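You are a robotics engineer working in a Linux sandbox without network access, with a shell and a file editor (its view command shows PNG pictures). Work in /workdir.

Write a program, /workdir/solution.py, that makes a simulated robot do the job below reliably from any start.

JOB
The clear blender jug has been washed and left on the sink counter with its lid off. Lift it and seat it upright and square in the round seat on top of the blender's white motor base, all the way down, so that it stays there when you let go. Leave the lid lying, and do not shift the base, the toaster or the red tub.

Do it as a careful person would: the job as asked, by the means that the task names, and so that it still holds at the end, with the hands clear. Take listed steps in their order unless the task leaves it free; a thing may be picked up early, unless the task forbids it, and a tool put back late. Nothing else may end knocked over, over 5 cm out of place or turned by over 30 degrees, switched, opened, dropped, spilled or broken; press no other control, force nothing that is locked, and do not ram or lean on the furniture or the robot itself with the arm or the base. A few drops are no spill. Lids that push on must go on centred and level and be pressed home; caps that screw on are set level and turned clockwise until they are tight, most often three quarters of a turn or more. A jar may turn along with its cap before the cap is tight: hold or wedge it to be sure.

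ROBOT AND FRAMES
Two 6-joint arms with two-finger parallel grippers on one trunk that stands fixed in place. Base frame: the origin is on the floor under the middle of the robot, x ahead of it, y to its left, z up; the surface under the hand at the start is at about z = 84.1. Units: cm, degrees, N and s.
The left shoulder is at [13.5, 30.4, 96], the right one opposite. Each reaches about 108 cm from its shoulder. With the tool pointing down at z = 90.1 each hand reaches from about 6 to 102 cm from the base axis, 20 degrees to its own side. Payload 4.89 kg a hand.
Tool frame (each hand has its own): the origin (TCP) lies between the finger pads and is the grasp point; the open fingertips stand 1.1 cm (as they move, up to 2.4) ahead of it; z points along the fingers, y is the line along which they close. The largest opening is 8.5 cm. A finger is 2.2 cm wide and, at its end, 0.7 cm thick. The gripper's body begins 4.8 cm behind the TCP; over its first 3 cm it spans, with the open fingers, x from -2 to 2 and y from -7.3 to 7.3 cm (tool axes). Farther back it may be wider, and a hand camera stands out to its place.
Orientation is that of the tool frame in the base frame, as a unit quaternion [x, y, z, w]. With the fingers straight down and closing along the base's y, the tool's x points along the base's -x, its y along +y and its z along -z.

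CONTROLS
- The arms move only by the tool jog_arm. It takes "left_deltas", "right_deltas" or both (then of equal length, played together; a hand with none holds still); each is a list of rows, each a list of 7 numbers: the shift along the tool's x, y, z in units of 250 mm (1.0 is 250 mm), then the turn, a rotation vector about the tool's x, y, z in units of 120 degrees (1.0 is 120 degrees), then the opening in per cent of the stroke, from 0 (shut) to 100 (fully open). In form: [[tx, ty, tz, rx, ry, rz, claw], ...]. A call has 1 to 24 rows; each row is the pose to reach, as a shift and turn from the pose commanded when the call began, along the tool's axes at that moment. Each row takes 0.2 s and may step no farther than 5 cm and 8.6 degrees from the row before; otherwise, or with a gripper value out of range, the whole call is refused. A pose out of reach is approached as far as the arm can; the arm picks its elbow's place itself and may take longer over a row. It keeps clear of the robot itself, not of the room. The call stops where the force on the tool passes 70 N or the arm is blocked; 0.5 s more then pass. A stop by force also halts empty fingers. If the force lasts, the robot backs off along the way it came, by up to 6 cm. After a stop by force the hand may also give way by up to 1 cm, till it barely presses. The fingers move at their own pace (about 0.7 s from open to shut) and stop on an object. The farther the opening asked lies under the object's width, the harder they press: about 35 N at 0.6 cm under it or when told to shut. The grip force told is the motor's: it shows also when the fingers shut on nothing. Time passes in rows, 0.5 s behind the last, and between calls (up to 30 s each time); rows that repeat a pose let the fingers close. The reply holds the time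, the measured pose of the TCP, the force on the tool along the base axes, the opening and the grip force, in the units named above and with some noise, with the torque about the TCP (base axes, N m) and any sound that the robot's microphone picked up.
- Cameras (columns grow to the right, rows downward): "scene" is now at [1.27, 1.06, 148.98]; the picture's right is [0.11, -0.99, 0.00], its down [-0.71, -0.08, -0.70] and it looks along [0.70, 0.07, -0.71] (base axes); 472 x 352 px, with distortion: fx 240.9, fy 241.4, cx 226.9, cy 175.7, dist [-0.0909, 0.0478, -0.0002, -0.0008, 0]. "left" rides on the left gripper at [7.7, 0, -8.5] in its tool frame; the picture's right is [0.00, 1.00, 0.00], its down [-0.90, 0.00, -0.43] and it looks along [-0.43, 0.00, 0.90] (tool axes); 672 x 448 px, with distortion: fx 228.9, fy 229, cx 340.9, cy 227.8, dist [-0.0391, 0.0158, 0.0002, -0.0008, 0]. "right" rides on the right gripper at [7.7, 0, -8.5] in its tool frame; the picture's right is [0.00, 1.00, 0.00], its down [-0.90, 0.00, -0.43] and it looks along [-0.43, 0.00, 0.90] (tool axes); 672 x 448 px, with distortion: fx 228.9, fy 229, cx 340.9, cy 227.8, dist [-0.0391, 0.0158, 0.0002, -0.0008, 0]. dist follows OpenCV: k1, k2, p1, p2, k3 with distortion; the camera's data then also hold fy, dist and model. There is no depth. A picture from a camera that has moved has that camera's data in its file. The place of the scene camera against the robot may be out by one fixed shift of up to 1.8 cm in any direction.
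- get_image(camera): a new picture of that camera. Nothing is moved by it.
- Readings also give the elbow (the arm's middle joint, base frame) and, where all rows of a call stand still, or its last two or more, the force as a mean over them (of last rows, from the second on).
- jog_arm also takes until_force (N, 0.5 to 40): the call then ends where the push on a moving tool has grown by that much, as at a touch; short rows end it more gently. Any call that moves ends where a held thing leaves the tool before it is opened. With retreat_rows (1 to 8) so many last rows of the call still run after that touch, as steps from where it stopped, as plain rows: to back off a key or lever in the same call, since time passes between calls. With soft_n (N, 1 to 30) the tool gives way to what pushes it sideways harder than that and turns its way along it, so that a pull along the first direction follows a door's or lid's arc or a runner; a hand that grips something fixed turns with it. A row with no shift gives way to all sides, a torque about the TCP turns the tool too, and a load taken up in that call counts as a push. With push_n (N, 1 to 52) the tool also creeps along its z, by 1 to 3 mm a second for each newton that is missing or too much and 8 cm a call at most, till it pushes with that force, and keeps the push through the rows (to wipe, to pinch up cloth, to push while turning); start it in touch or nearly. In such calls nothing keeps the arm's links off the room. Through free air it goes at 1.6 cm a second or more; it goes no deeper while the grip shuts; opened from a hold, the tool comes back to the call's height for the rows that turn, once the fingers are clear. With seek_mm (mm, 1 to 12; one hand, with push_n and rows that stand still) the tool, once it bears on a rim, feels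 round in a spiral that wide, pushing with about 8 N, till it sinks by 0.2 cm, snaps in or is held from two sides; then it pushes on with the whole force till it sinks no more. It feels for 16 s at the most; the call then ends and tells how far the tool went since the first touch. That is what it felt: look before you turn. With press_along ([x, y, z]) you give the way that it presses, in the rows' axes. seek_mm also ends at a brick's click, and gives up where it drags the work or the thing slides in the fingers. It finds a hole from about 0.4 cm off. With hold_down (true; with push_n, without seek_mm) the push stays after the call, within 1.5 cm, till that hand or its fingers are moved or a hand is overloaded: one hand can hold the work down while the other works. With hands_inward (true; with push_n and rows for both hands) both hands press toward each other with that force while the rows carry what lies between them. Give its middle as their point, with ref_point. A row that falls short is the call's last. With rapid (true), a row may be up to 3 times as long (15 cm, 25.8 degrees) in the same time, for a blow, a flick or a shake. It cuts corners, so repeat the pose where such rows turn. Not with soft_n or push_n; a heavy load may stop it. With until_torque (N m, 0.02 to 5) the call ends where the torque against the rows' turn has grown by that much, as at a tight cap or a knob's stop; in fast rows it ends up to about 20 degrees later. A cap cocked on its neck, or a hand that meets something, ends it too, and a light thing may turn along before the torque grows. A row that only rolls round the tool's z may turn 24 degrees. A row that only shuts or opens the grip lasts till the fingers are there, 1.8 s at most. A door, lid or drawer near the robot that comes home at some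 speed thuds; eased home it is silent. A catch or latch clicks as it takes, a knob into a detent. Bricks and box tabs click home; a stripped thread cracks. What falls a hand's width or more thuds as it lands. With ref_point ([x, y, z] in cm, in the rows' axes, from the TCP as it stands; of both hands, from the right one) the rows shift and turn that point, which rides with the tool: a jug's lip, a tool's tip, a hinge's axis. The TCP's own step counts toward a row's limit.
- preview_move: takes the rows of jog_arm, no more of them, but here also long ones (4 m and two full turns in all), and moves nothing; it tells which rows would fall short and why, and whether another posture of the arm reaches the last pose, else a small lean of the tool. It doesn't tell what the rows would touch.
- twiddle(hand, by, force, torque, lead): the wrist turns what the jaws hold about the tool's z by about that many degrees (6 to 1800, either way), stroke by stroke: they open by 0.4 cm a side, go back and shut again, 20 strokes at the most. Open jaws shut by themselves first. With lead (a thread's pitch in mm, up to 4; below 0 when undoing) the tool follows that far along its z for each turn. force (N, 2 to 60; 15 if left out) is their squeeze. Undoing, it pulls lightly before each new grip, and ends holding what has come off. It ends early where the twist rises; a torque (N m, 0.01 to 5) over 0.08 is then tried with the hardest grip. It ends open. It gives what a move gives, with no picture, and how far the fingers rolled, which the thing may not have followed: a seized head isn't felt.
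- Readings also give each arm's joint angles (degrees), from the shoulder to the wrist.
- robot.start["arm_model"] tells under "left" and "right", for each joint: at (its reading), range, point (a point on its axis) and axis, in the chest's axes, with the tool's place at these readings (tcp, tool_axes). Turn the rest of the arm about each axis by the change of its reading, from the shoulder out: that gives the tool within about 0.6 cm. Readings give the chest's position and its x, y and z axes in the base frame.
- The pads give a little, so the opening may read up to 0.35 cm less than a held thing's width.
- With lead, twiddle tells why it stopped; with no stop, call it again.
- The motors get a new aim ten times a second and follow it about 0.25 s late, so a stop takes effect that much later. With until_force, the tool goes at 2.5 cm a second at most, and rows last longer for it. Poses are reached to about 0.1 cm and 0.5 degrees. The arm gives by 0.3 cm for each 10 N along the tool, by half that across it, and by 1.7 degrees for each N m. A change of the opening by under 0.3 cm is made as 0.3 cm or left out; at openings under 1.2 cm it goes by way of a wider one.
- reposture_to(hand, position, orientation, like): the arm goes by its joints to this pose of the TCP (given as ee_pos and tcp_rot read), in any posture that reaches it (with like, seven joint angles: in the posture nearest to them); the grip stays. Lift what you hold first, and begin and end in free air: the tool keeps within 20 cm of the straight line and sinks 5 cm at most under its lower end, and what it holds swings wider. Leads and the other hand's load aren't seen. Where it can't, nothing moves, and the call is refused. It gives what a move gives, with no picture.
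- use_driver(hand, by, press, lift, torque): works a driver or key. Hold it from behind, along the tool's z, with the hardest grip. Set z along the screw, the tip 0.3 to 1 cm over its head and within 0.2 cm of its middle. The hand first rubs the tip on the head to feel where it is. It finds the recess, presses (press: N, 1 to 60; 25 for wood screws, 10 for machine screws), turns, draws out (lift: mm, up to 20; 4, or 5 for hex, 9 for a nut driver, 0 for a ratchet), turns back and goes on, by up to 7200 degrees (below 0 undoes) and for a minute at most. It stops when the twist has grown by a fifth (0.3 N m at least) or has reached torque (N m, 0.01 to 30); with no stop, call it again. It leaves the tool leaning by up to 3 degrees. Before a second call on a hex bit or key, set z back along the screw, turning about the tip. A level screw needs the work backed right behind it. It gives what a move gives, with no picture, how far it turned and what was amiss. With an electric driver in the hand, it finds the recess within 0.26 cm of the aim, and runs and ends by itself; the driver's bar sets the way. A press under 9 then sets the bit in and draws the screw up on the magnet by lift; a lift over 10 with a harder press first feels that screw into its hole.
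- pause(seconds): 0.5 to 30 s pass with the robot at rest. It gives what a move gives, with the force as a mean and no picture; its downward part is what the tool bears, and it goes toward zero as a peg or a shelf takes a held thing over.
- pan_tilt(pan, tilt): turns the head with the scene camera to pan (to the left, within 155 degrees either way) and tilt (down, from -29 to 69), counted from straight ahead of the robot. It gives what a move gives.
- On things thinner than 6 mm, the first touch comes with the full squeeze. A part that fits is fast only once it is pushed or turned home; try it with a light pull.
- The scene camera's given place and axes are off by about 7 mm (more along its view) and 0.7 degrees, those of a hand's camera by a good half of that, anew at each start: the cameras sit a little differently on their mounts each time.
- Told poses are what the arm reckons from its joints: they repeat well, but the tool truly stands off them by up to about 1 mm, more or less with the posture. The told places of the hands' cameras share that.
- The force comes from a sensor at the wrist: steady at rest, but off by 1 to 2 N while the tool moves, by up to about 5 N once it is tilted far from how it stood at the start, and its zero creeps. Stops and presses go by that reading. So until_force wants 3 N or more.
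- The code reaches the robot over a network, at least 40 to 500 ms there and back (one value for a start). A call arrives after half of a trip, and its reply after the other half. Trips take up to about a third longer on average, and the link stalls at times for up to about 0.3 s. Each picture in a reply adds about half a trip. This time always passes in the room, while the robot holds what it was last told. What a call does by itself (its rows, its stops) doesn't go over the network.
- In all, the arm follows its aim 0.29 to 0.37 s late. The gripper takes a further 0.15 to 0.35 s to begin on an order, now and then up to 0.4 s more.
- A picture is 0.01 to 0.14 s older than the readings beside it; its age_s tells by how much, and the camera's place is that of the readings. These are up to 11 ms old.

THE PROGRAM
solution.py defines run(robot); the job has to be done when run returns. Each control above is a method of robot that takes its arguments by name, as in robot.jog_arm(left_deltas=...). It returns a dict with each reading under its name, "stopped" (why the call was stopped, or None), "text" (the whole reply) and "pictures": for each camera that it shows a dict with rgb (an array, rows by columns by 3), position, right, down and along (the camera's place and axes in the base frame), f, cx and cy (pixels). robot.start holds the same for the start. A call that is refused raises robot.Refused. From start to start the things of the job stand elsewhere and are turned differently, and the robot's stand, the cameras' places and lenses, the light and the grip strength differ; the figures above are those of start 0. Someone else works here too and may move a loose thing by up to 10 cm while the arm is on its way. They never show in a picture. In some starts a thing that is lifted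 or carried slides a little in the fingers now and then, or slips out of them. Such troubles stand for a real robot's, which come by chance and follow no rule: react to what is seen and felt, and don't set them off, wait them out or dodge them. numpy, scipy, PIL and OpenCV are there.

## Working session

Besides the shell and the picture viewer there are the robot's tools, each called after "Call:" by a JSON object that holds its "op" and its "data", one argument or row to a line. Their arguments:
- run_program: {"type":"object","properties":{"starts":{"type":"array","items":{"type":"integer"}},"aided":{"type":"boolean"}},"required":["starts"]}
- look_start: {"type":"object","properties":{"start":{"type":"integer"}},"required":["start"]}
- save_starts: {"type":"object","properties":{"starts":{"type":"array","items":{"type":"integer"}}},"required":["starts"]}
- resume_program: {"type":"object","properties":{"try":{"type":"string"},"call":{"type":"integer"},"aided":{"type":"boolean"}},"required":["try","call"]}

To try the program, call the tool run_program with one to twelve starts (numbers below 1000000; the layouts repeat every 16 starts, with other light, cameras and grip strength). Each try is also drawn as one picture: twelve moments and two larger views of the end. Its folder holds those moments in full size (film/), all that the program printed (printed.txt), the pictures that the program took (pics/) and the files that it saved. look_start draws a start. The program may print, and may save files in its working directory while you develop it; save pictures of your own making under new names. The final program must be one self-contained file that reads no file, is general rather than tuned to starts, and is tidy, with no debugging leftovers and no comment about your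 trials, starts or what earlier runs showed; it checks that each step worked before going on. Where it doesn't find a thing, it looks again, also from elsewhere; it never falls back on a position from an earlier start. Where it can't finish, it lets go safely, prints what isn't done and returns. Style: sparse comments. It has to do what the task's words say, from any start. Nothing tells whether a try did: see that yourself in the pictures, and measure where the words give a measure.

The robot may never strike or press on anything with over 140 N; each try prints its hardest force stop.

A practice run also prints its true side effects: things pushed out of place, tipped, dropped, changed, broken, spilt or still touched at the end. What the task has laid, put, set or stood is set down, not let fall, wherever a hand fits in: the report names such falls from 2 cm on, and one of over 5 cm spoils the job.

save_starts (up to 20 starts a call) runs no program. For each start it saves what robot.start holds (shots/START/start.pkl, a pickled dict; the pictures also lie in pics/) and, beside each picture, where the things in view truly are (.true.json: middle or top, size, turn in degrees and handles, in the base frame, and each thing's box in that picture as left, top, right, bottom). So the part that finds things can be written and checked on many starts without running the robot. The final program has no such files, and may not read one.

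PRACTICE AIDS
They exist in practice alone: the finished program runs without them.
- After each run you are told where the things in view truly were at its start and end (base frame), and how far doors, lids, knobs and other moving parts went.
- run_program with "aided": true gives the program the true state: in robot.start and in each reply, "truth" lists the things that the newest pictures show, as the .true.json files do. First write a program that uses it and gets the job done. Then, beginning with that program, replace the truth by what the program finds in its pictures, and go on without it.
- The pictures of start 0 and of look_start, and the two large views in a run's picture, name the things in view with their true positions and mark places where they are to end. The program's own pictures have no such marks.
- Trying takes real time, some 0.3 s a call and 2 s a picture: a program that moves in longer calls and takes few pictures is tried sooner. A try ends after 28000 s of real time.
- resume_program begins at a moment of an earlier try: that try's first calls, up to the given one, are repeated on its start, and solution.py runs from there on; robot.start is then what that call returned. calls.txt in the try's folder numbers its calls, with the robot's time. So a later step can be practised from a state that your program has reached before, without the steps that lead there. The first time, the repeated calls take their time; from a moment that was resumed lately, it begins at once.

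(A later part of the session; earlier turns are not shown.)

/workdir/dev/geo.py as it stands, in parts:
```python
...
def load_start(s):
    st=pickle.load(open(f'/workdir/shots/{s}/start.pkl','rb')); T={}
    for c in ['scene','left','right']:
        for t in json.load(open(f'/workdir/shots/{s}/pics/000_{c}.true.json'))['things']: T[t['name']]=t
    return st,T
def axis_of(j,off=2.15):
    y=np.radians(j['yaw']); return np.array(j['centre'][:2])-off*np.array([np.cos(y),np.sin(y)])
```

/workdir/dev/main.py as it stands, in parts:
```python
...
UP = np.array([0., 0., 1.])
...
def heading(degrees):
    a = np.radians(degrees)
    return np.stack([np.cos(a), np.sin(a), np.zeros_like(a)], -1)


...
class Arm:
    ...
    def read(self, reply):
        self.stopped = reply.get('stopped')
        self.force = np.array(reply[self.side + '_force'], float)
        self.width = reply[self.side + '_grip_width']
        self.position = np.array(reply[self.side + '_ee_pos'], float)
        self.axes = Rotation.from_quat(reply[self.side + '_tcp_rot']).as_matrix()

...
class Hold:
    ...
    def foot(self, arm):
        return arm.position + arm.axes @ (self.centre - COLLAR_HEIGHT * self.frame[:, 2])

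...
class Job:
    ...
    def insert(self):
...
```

```bash
cd /workdir; cat dev/main.py
```

```text
"""Seat the clear blender jug on its motor base: the left hand pinches the rim, guided by its camera."""
import cv2
import numpy as np
from scipy.spatial.transform import Rotation

UP = np.array([0., 0., 1.])
COUNTER = 84.1
SEAT_TOP, SEAT_DEPTH, SEAT_RADIUS = COUNTER + 15.0, 1.5, 4.62
JUG_HEIGHT, RIM_RADIUS, TAPER, JUG_WEIGHT = 21.5, 6.85, 4.6, 7.2
# The blades and the collar's top edge lie at the same height above the foot.
COLLAR_HEIGHT, COLLAR_RADIUS = 2.5, 4.49
HANDLE = np.array([(6.9, 7.6), (8, 8.3), (9.6, 9.4), (10.5, 11), (10.7, 13), (10.7, 15), (10.6, 17),
                   (9.9, 18.4), (8.7, 19), (7.7, 19.1)])
# Flats of the wall, in degrees from the handle, that leave the handle clear of the back wall once seated.
FLATS = (-126, -90, -54, 54, 90)
PINCH_DEPTH, LEAN, SEATING_SIDE = 2.6, 20.0, 165.0
CARRY_HEIGHT = SEAT_TOP + 5.0


class Trouble(Exception):
    pass


class JugLost(Exception):
    pass


def heading(degrees):
    a = np.radians(degrees)
    return np.stack([np.cos(a), np.sin(a), np.zeros_like(a)], -1)


def turn(axis, degrees):
    return Rotation.from_rotvec(np.radians(degrees) * np.asarray(axis, float)).as_matrix()


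def wrap(degrees, period=360):
    return (degrees + period / 2) % period - period / 2


def unit(v):
    return v / (np.linalg.norm(v, axis=-1, keepdims=True) + 1e-9)


def apart(a, b):
    return float(np.linalg.norm((a - b)[:2]))


def tilt_of(frame):
    return float(np.degrees(np.arccos(np.clip(frame[2, 2], -1, 1))))


def pinch_pose(foot, side, frame=np.eye(3)):
    """Tool pose astride the rim; the lean adds reach and lets the camera look into the jug."""
    axes = turn(UP, side) @ turn([0, 1, 0], TAPER) @ turn([1, 0, 0], -LEAN) @ np.array([[0, -1, 0], [-1, 0, 0], [0, 0, -1.]])
    point = (JUG_HEIGHT - PINCH_DEPTH) * UP + (RIM_RADIUS - PINCH_DEPTH * np.tan(np.radians(TAPER))) * heading(side)
    return foot + frame @ point, frame @ axes


# ---------------------------------------------------------------- seeing

class View:
    def __init__(self, picture, offset=0.0):
        self.picture = picture
        self.eye = np.array(picture['position'], float) + offset
        self.axes = np.array([picture['right'], picture['down'], picture['along']], float)
        self.colour = cv2.GaussianBlur(np.log(np.asarray(picture['rgb'], np.float32) + 12), (0, 0), 0.6)
        self.grey = self.colour.mean(2)

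    def pixel_size(self, point):
        return np.linalg.norm(point - self.eye) / self.picture['f']

    def project(self, points):
        p = self.picture
        c = (points - self.eye) @ self.axes.T
        x, y = (c[..., k] / np.maximum(c[..., 2], 1e-3) for k in (0, 1))
        k1, k2, p1, p2, k3 = p.get('dist', np.zeros(5))
        r = np.minimum(x * x + y * y, 4.0)
        gain = 1 + r * (k1 + r * (k2 + r * k3))
        u = x * gain + 2 * p1 * x * y + p2 * (r + 2 * x * x)
        v = y * gain + p1 * (r + 2 * y * y) + 2 * p2 * x * y
        return np.stack([p['f'] * u + p['cx'], p.get('fy', p['f']) * v + p['cy']], -1)

    def sample(self, points, image=None):
        image = self.grey if image is None else image
        uv = np.clip(self.project(points), -9, 9999).astype(np.float32)
        values = cv2.remap(image, uv.reshape(-1, uv.shape[-2], 2), None, cv2.INTER_LINEAR,
                           borderMode=cv2.BORDER_CONSTANT, borderValue=(np.nan,) * 4)
        return values.reshape(uv.shape[:-1] + image.shape[2:])

    def steps(self, point, across, deep):
        return np.array([[across, 0, 0], [0, across, 0], deep * unit(point - self.eye)])


def grid(centre, half, step):
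    x, y = np.meshgrid(*(np.arange(-h, h + 1e-6, step) for h in np.broadcast_to(half, 2)))
    return centre + np.stack([x, y, np.zeros_like(x)], -1)


def peaks(score, count, gap):
    score, found = np.nan_to_num(score, nan=-9.0), []
    for _ in range(count):
        i, j = np.unravel_index(score.argmax(), score.shape)
        found.append((float(score[i, j]), (i, j)))
        score[max(0, i - gap):i + gap + 1, max(0, j - gap):j + gap + 1] = -9
    return found


def climb(score, start, steps, rounds=5):
    best, steps = np.array(start, float), np.array(steps, float)
    moves = np.stack(np.meshgrid(*[np.arange(-2., 3)] * len(steps)), -1).reshape(-1, len(steps))
    for _ in range(rounds):
        trials = best + moves @ steps
        values = score(trials)
        best, steps = trials[values.argmax()], steps / 2
    return best, float(values.max())


def soft(value, scale):
    return np.nan_to_num(value / np.sqrt(scale * scale + value * value))


def blade_maps(view, points, step, yaws):
    """Correlation of the picture, seen from above, with a pale cross at each of the turns."""
    top = view.sample(points)
    hidden = np.isnan(top)
    top = np.float32(np.where(hidden, 0, top - view.grey.mean()))
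    n = int(3.6 / step)
    y, x = np.mgrid[-n:n + 1, -n:n + 1] * step
    disc = np.float32(np.hypot(x, y) < 3.5)
    disc /= disc.sum()
    spread = np.sqrt(np.maximum(cv2.filter2D(top * top, -1, disc) - cv2.filter2D(top, -1, disc) ** 2, 0) + 0.02 ** 2)
    maps = []
    for yaw in np.radians(yaws):
        a, b = np.abs(x * np.cos(yaw) + y * np.sin(yaw)), np.abs(y * np.cos(yaw) - x * np.sin(yaw))
        cross = np.clip((0.7 - np.minimum(a, b)) / 0.6, 0, 1) * np.clip((2.75 - np.maximum(a, b)) / 0.6, 0, 1)
        cross -= (cross * disc).sum()
        maps.append(cv2.filter2D(top, -1, np.float32(cross * disc / np.sqrt((cross * cross * disc).sum()))) / spread)
    return np.maximum(maps, 0) * (cv2.dilate(np.uint8(hidden), np.uint8(disc > 0)) == 0)


def collar_score(view, centres, frame, count=72):
    out = heading(np.arange(count) * 360 / count) @ frame.T
    gap = 1.7 * view.pixel_size(centres[0])
    a, b, c = (view.sample(centres[:, None] + (COLLAR_RADIUS + k * gap) * out) for k in (-1, 0, 1))
    return soft(b - (a + c) / 2 - 0.25 * np.abs(a - c), 0.1).mean(1)


def blade_score(view, centres, frame):
    arms = heading(np.repeat([0., 90, 180, 270], 5)) @ frame.T
    along = arms * np.tile(np.linspace(0.8, 2.2, 5), 4)[:, None]
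    across = np.cross(frame[:, 2], arms)
    a, b, c, d = (view.sample(centres[:, None] + along + k * across) for k in (-0.62, -0.16, 0.16, 0.62))
    return (soft(b - a, 0.15) + soft(c - d, 0.15)).mean(1) / 2


def foot_score(view, centres, frame, count=72):
    return 0.7 * collar_score(view, centres, frame, count) + 0.3 * blade_score(view, centres, frame)


def handle_score(view, centre, yaw):
    line = centre + HANDLE[:, :1] * heading(yaw) + (HANDLE[:, 1:] - COLLAR_HEIGHT) * UP
    across = unit(np.cross(np.gradient(line, axis=0), line - view.eye))
    a, b, c = (view.sample(line + k * across, view.colour) for k in (-1.3, 0, 1.3))
    green = np.minimum(*((b - side) @ [-1, 1, 0] for side in (a, c)))
    pale = np.minimum(*((b - side).mean(1) for side in (a, c)))
    return float(np.mean(soft(green, 0.04) + 0.5 * soft(pale, 0.1)))


def jug_candidates(views):
    points = grid(np.array([48, 15, COUNTER + COLLAR_HEIGHT]), (33, 60), 0.3)
    total = 0
    for view in views:
        slack = np.ones((int(view.pixel_size(points[200, 110]) * 20) * 2 + 1,) * 2, np.uint8)
        total = total + np.array([cv2.dilate(np.float32(m * m), slack) for m in blade_maps(view, points, 0.3, np.arange(0, 90, 7.5))])
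    return [(score, points[at]) for score, at in peaks(cv2.GaussianBlur(total.max(0), (0, 0), 2), 3, 30)]


def standing_jug(view, near, half):
    """Centre of the collar and turn of the blades (to a quarter turn) of an upright jug, or None."""
    points, yaws = grid(near, half, 0.25), np.arange(0, 90, 7.5)
    maps = blade_maps(view, points, 0.25, yaws)
    fits = []
    for _, at in peaks(maps.max(0), 3, 12):
        centre, yaw = points[at], yaws[maps[(slice(None), *at)].argmax()]
        centre, _ = climb(lambda c: foot_score(view, c, turn(UP, yaw)), centre, view.steps(centre, 0.15, 0.6))
        trials = yaw + np.arange(-14, 14.1, 1)
        fit = np.array([blade_score(view, centre[None], turn(UP, y))[0] for y in trials])
        weight = np.maximum(fit - fit.max() + 0.15, 0)
        yaw = float(trials @ weight / weight.sum())
        fits.append((min(collar_score(view, centre[None], np.eye(3))[0], fit.max() - 0.2), centre, yaw))
    score, centre, yaw = max(fits, key=lambda f: f[0])
    return (centre, yaw) if score > 0.3 else None


def seat_map(view, points):
    """How much each place looks like a grey ring round a pale floor, on top of a white body."""
    to_eye = view.eye - points
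    slant = to_eye / to_eye[..., 2:] * [1, 1, 0]
    near = unit(slant)
    side = np.cross(UP, near)
    image = np.dstack([view.grey, cv2.GaussianBlur(view.colour[..., 2] - view.colour[..., 0], (0, 0), 0.8)])
    middle = points + slant * SEAT_DEPTH / 2
    ring = np.array([view.sample(points + 4.8 * (near * x + side * y), image) for x, y, _ in heading(np.arange(0, 360, 30))])
    floor = np.array([view.sample(middle + d, image) for d in (0, 1.5 * near, -1.5 * near, 2 * side, -2 * side)])
    body = np.array([view.sample(points + 6.8 * near + k * side - h * UP) for k in (-2, 2) for h in (5, 8)])
    grey = ring[..., 0].mean(0)
    noise = 0.05 + ring[..., 0].std(0) + 2 * floor[..., 0].std(0)
    pale = soft((floor[..., 0].mean(0) - grey) / noise, 1.5)
    white = soft((body.mean(0) - body.std(0) - grey) / noise, 0.7)
    tint = soft((ring[..., 1].mean(0) - floor[..., 1].mean(0) + 0.03) / (0.04 + ring[..., 1].std(0)), 0.7)
    return np.maximum(pale, 0) * np.maximum(white, 0) * np.maximum(tint, 0)


def seat_candidates(views, centre=(75, 30), half=(35, 55)):
    points = grid(np.array([centre[0], centre[1], SEAT_TOP]), half, 0.6)
    total = 0
    for view in views:
        slack = np.ones((int(view.pixel_size(points.mean((0, 1))) * 10) * 2 + 1,) * 2, np.uint8)
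        total = total + cv2.dilate(np.float32(seat_map(view, points)), slack)
    return [(score, points[at]) for score, at in peaks(cv2.GaussianBlur(total, (0, 0), 1.2), 3, 12)]


def lip_score(view, centres):
    out = heading(np.arange(0, 360, 5.))
    gap = view.pixel_size(centres[0])
    inner, outer = (view.sample(centres[:, None] + (SEAT_RADIUS + k * gap) * out) for k in (-1, 1))
    return soft(outer - inner, 0.12).mean(1)


def seat_from_above(view, near):
    """Centre of the seat's inner lip, which has a shadow all along its inside, or None."""
    points = grid(near, 3.0, 0.12).reshape(-1, 3)
    centre = points[lip_score(view, points).argmax()]
    centre, score = climb(lambda c: lip_score(view, c), centre, view.steps(centre, 0.08, 0.5))
    return centre if score > 0.3 else None


# ---------------------------------------------------------------- moving

class Arm:
    def __init__(self, robot, side):
        self.robot, self.side, self.claw = robot, side, 100
        self.camera_offset = np.zeros(3)
        self.position, self.axes = np.zeros(3), np.eye(3)
        self.read(robot.start)

    def read(self, reply):
        self.stopped = reply.get('stopped')
        self.force = np.array(reply[self.side + '_force'], float)
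        self.width = reply[self.side + '_grip_width']
        self.position = np.array(reply[self.side + '_ee_pos'], float)
        self.axes = Rotation.from_quat(reply[self.side + '_tcp_rot']).as_matrix()

    def play(self, shift, spin, shares, **options):
        rows = [[*map(float, shift * s / 25), *map(float, spin * s / 120), self.claw] for s in shares]
        self.read(self.robot.jog_arm(**{self.side + '_deltas': rows}, **options))

    def offsets(self, position, axes):
        spin = np.zeros(3) if axes is None else np.degrees(Rotation.from_matrix(self.axes.T @ axes).as_rotvec())
        return self.axes.T @ (position - self.position), spin

    def move(self, position, axes=None, step=4.5):
        """Smooth straight move; False if it was stopped or fell short."""
        shift, spin = self.offsets(position, axes)
        count = max(2, int(np.ceil(np.pi / 2 * max(np.linalg.norm(shift) / step, np.linalg.norm(spin) / 8))))
        if count > 24:
            halfway = self.axes @ Rotation.from_rotvec(np.radians(spin) / 2).as_matrix()
            return self.move((position + self.position) / 2, halfway, step) and self.move(position, axes, step)
        self.play(shift, spin, (1 - np.cos(np.pi * np.arange(1, count + 1) / count)) / 2)
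        return not self.stopped and np.linalg.norm(self.position - position) < 1.0

    def feel(self, position, axes=None, force=4.0, step=0.5):
        """Slow straight move that ends at a touch; True if there was one."""
        shift, spin = self.offsets(position, axes)
        count = int(np.clip(np.ceil(max(np.linalg.norm(shift) / step, np.linalg.norm(spin) / 3)), 1, 24))
        self.play(shift, spin, np.arange(1, count + 1) / count, until_force=force)
        return bool(self.stopped)

    def grip(self, claw):
        self.claw = claw
        self.play(np.zeros(3), np.zeros(3), [0, 0, 0])

    def rest(self, seconds=0.5):
        self.read(self.robot.pause(seconds=seconds))

    def look(self):
        picture = self.robot.get_image(camera=self.side)['pictures'][self.side]
        return View(picture, self.axes @ self.camera_offset)


class Hold:
    """Where the jug sits in the hand, in the tool's axes."""

    def __init__(self, flat):
        point, axes = pinch_pose(np.zeros(3), flat)
        self.flat = flat
        self.planned_frame = self.frame = axes.T
        self.planned_centre = self.centre = axes.T @ (COLLAR_HEIGHT * UP - point)
        self.slide = 0.0

    def update(self, centre):
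        axis = self.planned_frame[:, 2]
        drop = -self.planned_centre @ axis
        aside = self.planned_centre + drop * axis
        self.slide = float(np.sqrt(centre @ centre - aside @ aside) - drop)
        unturned = unit(self.planned_centre - self.slide * axis)
        self.frame = Rotation.from_rotvec(np.cross(unturned, unit(centre))).as_matrix() @ self.planned_frame
        self.centre = centre

    @property
    def swing(self):
        return tilt_of(self.planned_frame.T @ self.frame)

    def foot(self, arm):
        return arm.position + arm.axes @ (self.centre - COLLAR_HEIGHT * self.frame[:, 2])

    def tool_pose(self, foot, side):
        axes = turn(UP, side - self.flat) @ self.frame.T
        return foot + COLLAR_HEIGHT * UP - axes @ self.centre, axes

    def measure(self, arm):
        view, frame = arm.look(), arm.axes @ self.frame
        start = arm.position + arm.axes @ self.centre
        fits = []
        for slide in np.arange(-0.6 - self.slide, 5.0 - self.slide, 0.7):
            points = grid(start - slide * frame[:, 2], 2.4, 0.13).reshape(-1, 3)
            scores = foot_score(view, points, frame, 36)
            fits.append((scores.max(), points[scores.argmax()]))
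        fits = [climb(lambda c: foot_score(view, c, frame), c, view.steps(c, 0.06, 0.3), 4)
                for _, c in sorted(fits, key=lambda f: -f[0])[:3]]
        centre, score = max(fits, key=lambda f: f[1])
        if score > 0.25:
            self.update(arm.axes.T @ (centre - arm.position))
        return score > 0.25


# ---------------------------------------------------------------- the job

class Job:
    def __init__(self, robot):
        self.robot = robot
        self.arm, self.other = Arm(robot, 'left'), Arm(robot, 'right')
        self.shoulder = np.add(robot.start['chest position'], robot.start['arm_model']['left']['point'][0])
        self.views = [View(p) for p in robot.start['pictures'].values()]
        self.hold, self.seat, self.pick_place = None, None, None
        self.calibrated = False
        self.empty_force = 0.0

    def go(self, position, axes=None, step=4.5):
        if not self.arm.move(position, axes, step):
            if self.hold and not self.holding():
                raise JugLost
            raise Trouble('the arm did not get through: %s' % (self.arm.stopped or 'out of reach'))

    def holding(self):
        return self.arm.width > 0.15

    def rise(self, height):
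        if self.arm.position[2] < height - 0.5:
            self.go(np.append(self.arm.position[:2], height))

    def free_side(self, place):
        """Side of the rim that suits the arm: close by, the others swing its elbow toward the wall."""
        return float(np.interp(apart(place, self.shoulder), [42, 52], [250, 200]))

    def look_down_at(self, place, side, height):
        self.go(*pinch_pose(np.array([place[0], place[1], height]), side))
        return self.arm.look()

    def surveys(self):
        """The pictures in hand, then new ones from other places."""
        if self.views:
            yield self.views
        for place in ([48, 25], [58, 35], [42, 8], [45, -10]):
            self.arm.claw = 0
            self.rise(COUNTER + 38)
            self.views = [self.look_down_at(place, 230, COUNTER + 22)]
            self.views += [self.other.look(), View(self.robot.get_image(camera='scene')['pictures']['scene'])]
            yield self.views

    def find_seat(self):
        self.arm.claw = 0
        for views in self.surveys():
            for score, place in seat_candidates(views):
                if score < 0.15:
                    continue
                self.rise(COUNTER + 38)
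                view = self.look_down_at(place + [-24, -8, 0], SEATING_SIDE + 40, CARRY_HEIGHT)
                score, place = seat_candidates([view], place, 12)[0]
                if score < 0.15:
                    continue
                self.go(*pinch_pose(place + [-12, -2, 3], SEATING_SIDE))
                view = self.look_down_at(place, SEATING_SIDE, SEAT_TOP + 0.5)
                centre = seat_from_above(view, place)
                seen_with = self.arm.axes
                self.look_down_at(place + [-24, -8, 0], SEATING_SIDE + 40, CARRY_HEIGHT)
                if centre is not None:
                    self.seat_sight = view.eye, centre, seen_with
                    return
        raise Trouble("the blender's seat was not found")

    def place_seat(self):
        eye, centre, axes = self.seat_sight
        ray = centre - eye
        eye = eye + axes @ self.arm.camera_offset
        self.seat = eye + ray * (SEAT_TOP - eye[2]) / ray[2]

    def circle_jug(self, place):
        """Look at the jug from three sides: this finds the handle, and how the camera sits on its mount."""
        side = self.free_side(place)
        for _ in range(3):
            sights = []
            for swing in (-50, 0, 50):
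                view = self.look_down_at(place, side + swing, COUNTER + 13)
                found = standing_jug(view, np.append(place[:2], COUNTER + COLLAR_HEIGHT), 16)
                if found is None:
                    continue
                place = found[0]
                sights.append((view, self.arm.axes, *found))
            if len(sights) < 2:
                return None
            rows = np.vstack([np.hstack([np.eye(3)[:, :2], -axes]) for _, axes, _, _ in sights])
            seen = np.concatenate([centre - (COUNTER + COLLAR_HEIGHT) * UP for _, _, centre, _ in sights])
            weight = np.tile([1, 1, 0.3], len(sights))
            fit = np.linalg.lstsq(rows * weight[:, None], seen * weight, rcond=None)[0]
            if np.abs((rows @ fit - seen) * weight).max() > 0.25 or np.linalg.norm(fit[2:]) > 2.0 or len(sights) < 3:
                continue
            self.arm.camera_offset = self.arm.camera_offset + fit[2:]
            yaws = sights[-1][3] + np.arange(4) * 90.
            scores = [sum(handle_score(view, centre, yaw) for view, _, centre, _ in sights) for yaw in yaws]
            return np.append(fit[:2], COUNTER), yaws[np.argmax(scores)]
        return None

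    def find_jug(self):
        self.arm.claw = 0
        for views in self.surveys():
            for score, place in jug_candidates(views)[:2]:
                self.rise(COUNTER + 32)
                found = self.circle_jug(place)
                if found:
                    self.views = []
                    return found
        raise Trouble('no upright jug was found on the counter')

    def still_there(self, foot, yaw):
        found = standing_jug(self.arm.look(), foot + COLLAR_HEIGHT * UP, 6)
        if found is None or apart(found[0], foot) > 1.5 or abs(wrap(found[1] - yaw, 90)) > 15:
            return None
        return np.append(found[0][:2], foot[2]), yaw + wrap(found[1] - yaw, 90)

    def pinch(self, foot, yaw):
        arm, wanted = self.arm, self.free_side(foot)
        flat = min(FLATS, key=lambda f: abs(wrap(yaw + f - wanted)))
        arm.claw = 45
        point, axes = pinch_pose(foot, yaw + flat)
        self.go(np.append(point[:2], max(arm.position[2], point[2] + 8)), axes)
        self.go(point + 7 * UP, axes)
        found = self.still_there(foot, yaw)
        if found is None:
            return False
        foot, yaw = found
        point, axes = pinch_pose(foot, yaw + flat)
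        self.go(point + 6.5 * UP, axes)
        touched = arm.feel(point, axes)
        found = None if touched else self.still_there(foot, yaw)
        if found and apart(found[0], foot) < 0.5:
            arm.rest()
            self.empty_force = arm.force[2]
            arm.grip(0)
            if 0.15 < arm.width < 0.6:
                self.hold, self.pick_place = Hold(flat), (foot, wanted + wrap(yaw + flat - wanted))
                return True
        self.let_go()
        return False

    def let_go(self):
        self.hold = None
        self.arm.grip(max(30, self.arm.claw))
        self.go(self.arm.position + 7 * UP, step=2.5)

    def check_hold(self):
        if not self.holding():
            raise JugLost
        return self.hold.measure(self.arm) or self.hold.measure(self.arm)

    def carry(self, foot, side, step=4.0):
        self.go(*self.hold.tool_pose(foot, side), step)
        return self.check_hold()

    def bear_down(self):
        """Hand the jug's weight over to what it stands on."""
        for _ in range(6):
            self.arm.rest()
            if self.arm.force[2] - self.empty_force > -1.0:
                return
            self.go(self.arm.position - 0.2 * UP)

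    def set_down(self):
        foot, side = self.pick_place
        height = self.hold.foot(self.arm)[2]
        if apart(self.hold.foot(self.arm), foot) > 3:
            self.carry(np.append(foot[:2], height), side)
        if height > COUNTER + 5:
            self.carry(foot + 4 * UP, side)
        self.arm.feel(*self.hold.tool_pose(foot - 2 * UP, side))
        self.bear_down()
        self.let_go()

    def lift(self):
        foot, side = self.pick_place
        for height in (COUNTER + 3, CARRY_HEIGHT):
            seen = self.carry(np.append(foot[:2], height), side, 1.5 if height < CARRY_HEIGHT else 3.5)
            if not seen or self.hold.slide > 1.3 or self.hold.swing > 5:
                self.set_down()
                return False
        return True

    def insert(self):
        arm, hold, seat = self.arm, self.hold, self.seat
        floor = seat - SEAT_DEPTH * UP
        self.carry(np.append(seat[:2] + [-25, -2], CARRY_HEIGHT), SEATING_SIDE + 35)
        self.carry(seat + 3.8 * UP, SEATING_SIDE)
        self.carry(seat + 1.0 * UP, SEATING_SIDE, 1.5)
        nudges = [np.zeros(3)] + [r * heading(a + 100 * r) for r in (0.25, 0.5) for a in np.arange(0, 360, 15 / r)]
        for nudge in nudges:
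            self.go(*hold.tool_pose(seat + nudge + 0.6 * UP, SEATING_SIDE))
            arm.feel(*hold.tool_pose(floor + nudge - 0.8 * UP, SEATING_SIDE), step=0.3)
            self.check_hold()
            if hold.foot(arm)[2] < floor[2] + 0.6:
                self.bear_down()
                self.let_go()
                return
        raise Trouble('the jug does not go into the seat')

    def seated(self):
        wanted = self.seat + (COLLAR_HEIGHT - SEAT_DEPTH) * UP
        found = standing_jug(self.arm.look(), wanted, 6)
        return found is not None and apart(found[0], wanted) < 0.45 and abs(found[0][2] - wanted[2]) < 0.7

    def do(self):
        self.other.move(np.array([36, -35, COUNTER + 40]))
        self.find_seat()
        for _ in range(8):
            foot, yaw = self.find_jug()
            self.place_seat()
            try:
                if not (self.pinch(foot, yaw) and self.lift()):
                    continue
                self.insert()
            except JugLost:
                self.let_go()
                continue
            good = self.seated()
            self.go(self.arm.position + [-22, -8, 2])
            if good:
                return
            raise Trouble('the jug does not stand square in the seat')
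        raise Trouble('the jug could not be picked up')


def run(robot):
    job = Job(robot)
    try:
        job.do()
        print('The jug is seated on the base.')
    except (Trouble, robot.Refused) as trouble:
        print('Not done:', trouble)
```

```bash
cd /workdir; ls; ls runs; ls dev; cat dev/t6.py; cat dev/geo.py
```

```text
dev
pics
runs
shots
solution.py
start0
002_start0
003_start0
004_start0
005_start0
005_start1
005_start2
005_start3
aided1.py
geo.py
kin.py
lay.py
lib0.py
lib1.py
m.png
m2.png
m_left.png
m_right.png
main.py
mont.py
t1.py
t2.py
t3.py
t4.py
t5.py
t6.py
vis.py
import sys,time,pickle; sys.path.insert(0,'dev')
import geo
from main import *
np.set_printoptions(precision=2,suppress=True,linewidth=200)
t=time.time();R=[]
for s in range(0,56):
    st,T=geo.load_start(s); j=T['blender jug']; c=geo.axis_of(j); seat=np.array(T['blender seat']['top'])
    V=[View(p) for p in st['pictures'].values()]
    a=[(round(k,2),round(apart(p,np.r_[c,0]),1)) for k,p in jug_candidates(V)]
    b=[(round(k,2),round(apart(p,seat),1)) for k,p in seat_candidates(V)]
    R.append((a[0][0],a[0][1],a[1][0],b[0][0],b[0][1],b[1][0]))
    if a[0][1]>2.5 or b[0][1]>2.5 or b[0][0]<1.5*b[1][0]: print(s,a,b)
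print(np.percentile(R,[0,10,50,90,100],axis=0),(time.time()-t)/56)
for r in ['005_start0','005_start1','005_start2','005_start3']:
    S=pickle.load(open(f'runs/{r}/shots.pkl','rb'))
    for s in S:
        tag,p,T=s[:3]; v=View(p)
        if tag in('mid','mid2','seat'):
            c=np.array(T['blender seat']['top'])+[0,0,1.5]
            k,q=seat_candidates([v],c,12)[0]; print(r,tag,round(k,2),q-c,end=' ')
            if tag=='seat': q=seat_from_above(v,c); print(q-c,lip_score(v,q[None]),end='')
            print()
        if tag in('pre14','at','away') and T['blender jug']['tilt']<2:
            j=T['blender jug']; c=np.r_[geo.axis_of(j),j['centre'][2]-8.25]; f=standing_jug(v,c,16)
            print(r,tag,f[0]-c,round(wrap(f[1]-j['yaw'],90),1),np.array([handle_score(v,f[0],j['yaw']+k*90.) for k in range(4)]))
import numpy as np, cv2, pickle
def project(p,P):
    P=np.asarray(P,float)-p['position']
    z=P@p['along']; x=P@p['right']/z; y=P@p['down']/z
    k1,k2,p1,p2,k3=p['dist']; r=x*x+y*y; g=1+r*(k1+r*(k2+r*k3))
    u=x*g+2*p1*x*y+p2*(r+2*x*x); v=y*g+p1*(r+2*y*y)+2*p2*x*y
    return np.stack([p['f']*u+p['cx'],p['fy']*v+p['cy']],-1)
def ray(p,uv):
    K=np.array([[p['f'],0,p['cx']],[0,p['fy'],p['cy']],[0,0,1]])
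    n=cv2.undistortPointsIter(np.array(uv,float).reshape(-1,1,2),K,np.array(p['dist']),None,None,(3,50,1e-9)).reshape(-1,2)
    d=n[:,:1]*p['right']+n[:,1:]*p['down']+p['along']
    return d/np.linalg.norm(d,axis=1,keepdims=True)
def onz(p,uv,z):
    d=ray(p,uv); return p['position']+d*((z-p['position'][2])/d[:,2:])
def ortho(p,c,z,half,res,yaw=0,grid=True):
    n=int(2*half*res); a=(np.arange(n)-(n-1)/2)/res
    X,Y=np.meshgrid(a,-a); ca,sa=np.cos(yaw),np.sin(yaw)
    P=np.stack([c[0]+X*ca-Y*sa,c[1]+X*sa+Y*ca,np.full_like(X,z)],-1)
    uv=project(p,P).astype(np.float32)
    im=cv2.remap(p['rgb'],uv[...,0],uv[...,1],cv2.INTER_CUBIC)[...,::-1].copy()
    if grid:
        for i in range(-int(half),int(half)+1):
            for j in range(-int(half),int(half)+1):
                cv2.circle(im,(int(round((n-1)/2+i*res)),int(round((n-1)/2-j*res))),2 if (i%5==0 and j%5==0) else 0,(0,0,255),-1)
    return im
import json,glob,os
def load_start(s):
    st=pickle.load(open(f'/workdir/shots/{s}/start.pkl','rb')); T={}
    for c in ['scene','left','right']:
        for t in json.load(open(f'/workdir/shots/{s}/pics/000_{c}.true.json'))['things']: T[t['name']]=t
    return st,T
def axis_of(j,off=2.15):
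    y=np.radians(j['yaw']); return np.array(j['centre'][:2])-off*np.array([np.cos(y),np.sin(y)])
```

View /workdir/start0/pics/000_scene.png

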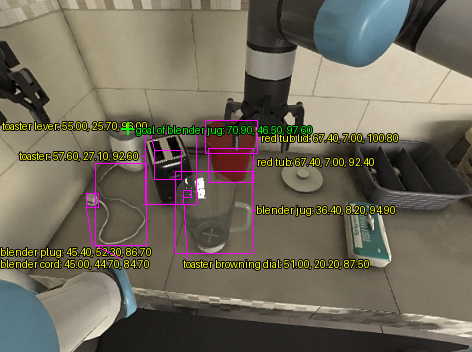

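```bash
cd /workdir; cat dev/kin.py; cat dev/mont.py; python - <<'E'
import sys; sys.path.insert(0,'dev')
import geo, numpy as np
np.set_printoptions(precision=1,suppress=True,linewidth=200)
for s in range(0,20):
    st,T=geo.load_start(s)
    print(s,np.array(st['left_ee_pos']),np.array(st['right_ee_pos']),st['head pan, tilt'],np.array(T['blender seat']['top']),geo.axis_of(T['blender jug']),T['blender jug']['yaw'])
print(T.keys()); print(st.keys())
E
```

```text
import numpy as np, pickle
from scipy.spatial.transform import Rotation as Rot
class Kin:
    def __init__(s,st,side):
        m=st['arm_model'][side]; k=[i for i,a in enumerate(m['axis']) if np.linalg.norm(a)>.5]
        s.k=k; s.q0=np.array(m['at'])[k]; s.rng=np.array(m['range'])[k]
        s.pt=np.array(m['point'])[k]+st['chest position']; s.ax=np.array(m['axis'])[k]; s.ax/=np.linalg.norm(s.ax,axis=1,keepdims=True)
        s.tcp=np.array(m['tcp'])+st['chest position']; s.R0=Rot.from_matrix(np.array(m['tool_axes']).T).as_matrix()
    def fk(s,q):
        R=np.eye(3); t=np.zeros(3); P=[];A=[]
        for p,a,d in zip(s.pt,s.ax,np.radians(q-s.q0)):
            P.append(R@p+t); A.append(R@a)
            r=Rot.from_rotvec(a*d).as_matrix(); t=t+R@(p-r@p); R=R@r
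        return R@s.tcp+t,R@s.R0,np.array(P),np.array(A)
    def ik(s,p,R,q,it=60):
        q=np.array(q,float)
        for _ in range(it):
            t,Q,P,A=s.fk(q)
            e=np.r_[p-t,30*Rot.from_matrix(R@Q.T).as_rotvec()]
            if np.linalg.norm(e)<.02: break
            J=np.vstack([np.cross(A,t-P).T,30*A.T])
            d=np.degrees(np.linalg.solve(J.T@J+1.0*np.eye(6),J.T@e)); d*=min(1,15/np.abs(d).max())
            q=np.clip(q+d,s.rng[:,0],s.rng[:,1])
        return q,np.linalg.norm(e),P
def grasp(axis,rimz,phi,alpha,sign,depth=2.2,taper=4.6):
    u=np.array([np.cos(np.radians(phi)),np.sin(np.radians(phi)),0]); t=np.array([-u[1],u[0],0]); b=np.radians(taper)
    n=u*np.cos(b)-np.array([0,0,np.sin(b)]); dn=-u*np.sin(b)-np.array([0,0,np.cos(b)])
    a=np.radians(alpha); z=dn*np.cos(a)+t*np.sin(a); y=sign*n
    p=np.array([axis[0],axis[1],rimz])+6.85*u+depth*dn
    return p,np.column_stack([np.cross(y,z),y,z])
if __name__=='__main__':
    st=pickle.load(open('shots/0/start.pkl','rb')); K=Kin(st,'left')
    for seat in [(90.9,61.5),(70.9,46.5)]:
        print(seat)
        for phi in [150,180,200,220,240,270]:
            for al in [0,15,30,45]:
                al=al if phi>=190 else -al
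                p,R=grasp(seat,99.1+21.5+1.5,phi,al,1)
                q,e,P=K.ik(p,R,K.q0)
                print(phi,al,'err %.1f'%e,q.round(0),'wrist1',P[3].round(0),'wall gap %.1f'%(seat[1]+14.5-P[2:,1].max()))
import pickle, numpy as np, cv2,sys
cam=sys.argv[1]; ss=list(map(int,sys.argv[2:]))
ims=[cv2.cvtColor(pickle.load(open(f'shots/{s}/start.pkl','rb'))['pictures'][cam]['rgb'],cv2.COLOR_RGB2BGR) for s in ss]
cv2.imwrite(f'dev/m_{cam}.png',np.vstack([np.hstack(ims[i*3:i*3+3]) for i in range(len(ims)//3)]))
0 [ 34.3  44.4 125.7] [ 38.8  -1.2 119.2] [6.1, 45.4] [70.9 46.5 97.6] [36.6 10.3] -95.0
1 [ 33.8  44.7 126.9] [ 38.7   2.9 121.6] [15.1, 37.3] [90.9 61.5 97.6] [47.7 30.7] -109.0
2 [ 38.7  59.5 118.8] [ 38.1   7.1 116.6] [41.6, 39.9] [90.9 56.5 97.6] [52.8 29.7] 88.0
3 [ 38.9  52.1 123.1] [ 38.8  -0.1 121.1] [22.8, 38.1] [90.9 56.5 97.6] [50.9 18.9] 48.0
4 [ 39.3  40.  124.2] [ 38.7   1.9 127.4] [7.3, 50.4] [70.9 46.5 97.6] [34.5  9.2] 108.0
5 [ 36.7  42.3 123. ] [ 38.7   3.9 120.6] [43.8, 45.0] [90.9 56.5 97.6] [52.9 27.8] 90.0
6 [ 22.2  31.8 128.2] [ 38.7   1.7 125.5] [7.2, 40.5] [90.9 56.5 97.6] [49.9 21. ] -69.0
7 [ 36.5  48.1 119.3] [ 38.8   0.5 122. ] [16.3, 47.6] [85.9 56.5 97.6] [46.1 27.5] -16.0
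8 [ 26.9  39.1 123.8] [ 38.2   6.5 123.8] [27.1, 45.0] [85.9 61.5 97.6] [49.8 33.4] -152.0
9 [ 50.   55.2 122. ] [ 38.7   2.6 119.9] [23.2, 40.6] [90.9 56.5 97.6] [52.8 28.1] -157.0
10 [ 39.4  39.8 124.7] [ 38.8   0.1 119.3] [10.5, 48.5] [70.9 46.5 97.6] [27.4  9.7] 27.0
11 [ 42.8  50.7 120.1] [ 38.5   3.9 118.7] [27.8, 40.7] [90.9 56.5 97.6] [58.2 25.9] -89.0
12 [ 22.4  31.7 128.8] [ 38.6   3.5 121.4] [17.8, 50.4] [70.9 46.5 97.6] [29.7 12.3] 37.0
13 [ 37.8  41.4 126.9] [ 38.1   7.1 116.6] [39.4, 46.7] [90.9 56.5 97.6] [48.1 25.4] 114.0
14 [ 41.4  60.4 125. ] [ 38.3   6.  116.6] [30.6, 41.1] [90.9 56.5 97.6] [50.6 23.2] 40.0
15 [ 39.3  40.  129.5] [ 38.6   3.8 121.2] [32.9, 55.0] [70.9 46.5 97.6] [34.5  9.9] 124.0
16 [ 38.1  41.1 122.9] [ 47.4   0.1 116.6] [25.9, 51.0] [70.9 46.5 97.6] [36.6 10.3] -95.0
17 [ 37.5  41.6 124.4] [ 47.4   1.5 116.6] [14.8, 44.6] [90.9 61.5 97.6] [47.7 30.7] -109.0
18 [ 33.9  44.7 125.5] [ 38.    7.7 122. ] [22.2, 45.2] [90.9 56.5 97.6] [52.8 29.7] 88.0
19 [ 44.8  44.2 119.6] [ 38.9  -0.1 122.2] [15.4, 45.3] [90.9 56.5 97.6] [50.9 18.9] 48.0
dict_keys(['blender jug', 'blender seat', 'toaster lever', 'toaster cancel button', 'blender cord', 'blender plug', 'toaster browning dial', 'toaster'])
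dict_keys(['stopped', 'text', 'time_s', 'left_ee_pos', 'left_tcp_rot', 'left_force', 'left_torque', 'left_grip_width', 'left_gripper_force', 'left_joint angles', 'left_elbow', 'right_ee_pos', 'right_tcp_rot', 'right_force', 'right_torque', 'right_grip_width', 'right_gripper_force', 'right_joint angles', 'right_elbow', 'chest position', 'chest axes', 'head pan, tilt', 'pictures', 'arm_model'])
```

```bash
cd /workdir; cat > dev/wrap.py <<'E'


# ================= DEV ONLY
import pickle, time, traceback
np.set_printoptions(precision=2, suppress=True, linewidth=200)
LOG = open('log.txt', 'w')
def log(*a):
    print(*a, file=LOG); LOG.flush()
class Proxy:
    def __init__(s, r):
        s.r = r; s.start = r.start; s.Refused = r.Refused; s.shots = []; s.T = {}; s.last = dict(r.start); s.n = 0; s.tag = []
        s.note(r.start)
    def note(s, rep):
        for t in rep.get('truth') or []: s.T[t['name']] = t
    def __getattr__(s, k):
        f = getattr(s.r, k)
        def call(**kw):
            rep = f(**kw); s.n += 1; s.note(rep)
            if 'left_ee_pos' in rep:
                s.last = rep
                log('  #%d %s t=%.1f' % (s.n, k, rep['time_s']), np.array(rep['left_ee_pos']), 'F', np.array(rep['left_force']), 'w', rep['left_grip_width'], 'q', np.round(rep['left_joint angles']).astype(int), rep['stopped'] or '', [l for l in rep['text'].split('\n') if 'sound' in l.lower() or 'heard' in l.lower()] or '')
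            for c, p in (rep.get('pictures') or {}).items():
                s.shots.append(('/'.join(s.tag), c, p, dict(s.T), {a: b for a, b in s.last.items() if a.startswith('left')}))
                log('  #%d picture %d %s' % (s.n, len(s.shots) - 1, c), jug_truth())
            return rep
        return call
def jug_truth():
    j = P.T.get('blender jug')
    if not j: return ''
    c = np.array(j['centre']) - 2.15 * heading(float(j['yaw']))
    return 'jug %s yaw %s tilt %s' % (c - 10.75 * UP, j['yaw'], j['tilt'])
def brief(x):
    if isinstance(x, (list, tuple)): return '[' + ', '.join(brief(y) for y in x) + ']'
    if isinstance(x, float): return '%.2f' % x
    if isinstance(x, np.ndarray) and x.ndim > 1: return 'M'
    if isinstance(x, (np.ndarray, int, bool, str, np.floating, np.bool_)) or x is None: return str(x)
    return '.'
def trace(owner, name, extra=None):
    f = owner[name] if isinstance(owner, dict) else getattr(owner, name)
    def g(*a, **k):
        P.tag.append(name); t = time.process_time()
        try:
            r = f(*a, **k)
        except Exception as e:
            log(name, 'raised', repr(e)); raise
        finally:
            P.tag.pop()
        log(name, brief(a), '->', brief(r), extra(*a) if extra else '', 'cpu %.1f' % (time.process_time() - t))
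        return r
    if isinstance(owner, dict): owner[name] = g
    else: setattr(owner, name, g)
for n_ in ['jug_candidates', 'seat_candidates', 'standing_jug', 'seat_from_above']:
    if n_ in globals(): trace(globals(), n_)
for n_, f_ in list(vars(Job).items()):
    if callable(f_) and n_ not in ('__init__', 'go', 'holding', 'rise', 'free_side', 'surveys', 'look_down_at', 'check_hold', 'carry', 'do'):
        trace(Job, n_, (lambda j, *a: 'seat %s true %s cam %s' % (j.seat, P.T.get('blender seat', {}).get('top'), j.arm.camera_offset)) if n_ == 'place_seat' else None)
trace(Hold, 'measure', lambda h, arm, *a: 'slide %.2f swing %.1f foot %s' % (h.slide, h.swing, h.foot(arm)))
_run = run
def run(robot):
    global P
    P = Proxy(robot)
    try:
        _run(P)
    except Exception:
        log(traceback.format_exc()); print(traceback.format_exc())
    finally:
        pickle.dump(P.shots, open('shots.pkl', 'wb'))
E
cat dev/main.py dev/wrap.py > solution.py; python -c "import ast;ast.parse(open('solution.py').read())"; rm -f log.txt
```

```text
(no output)
```

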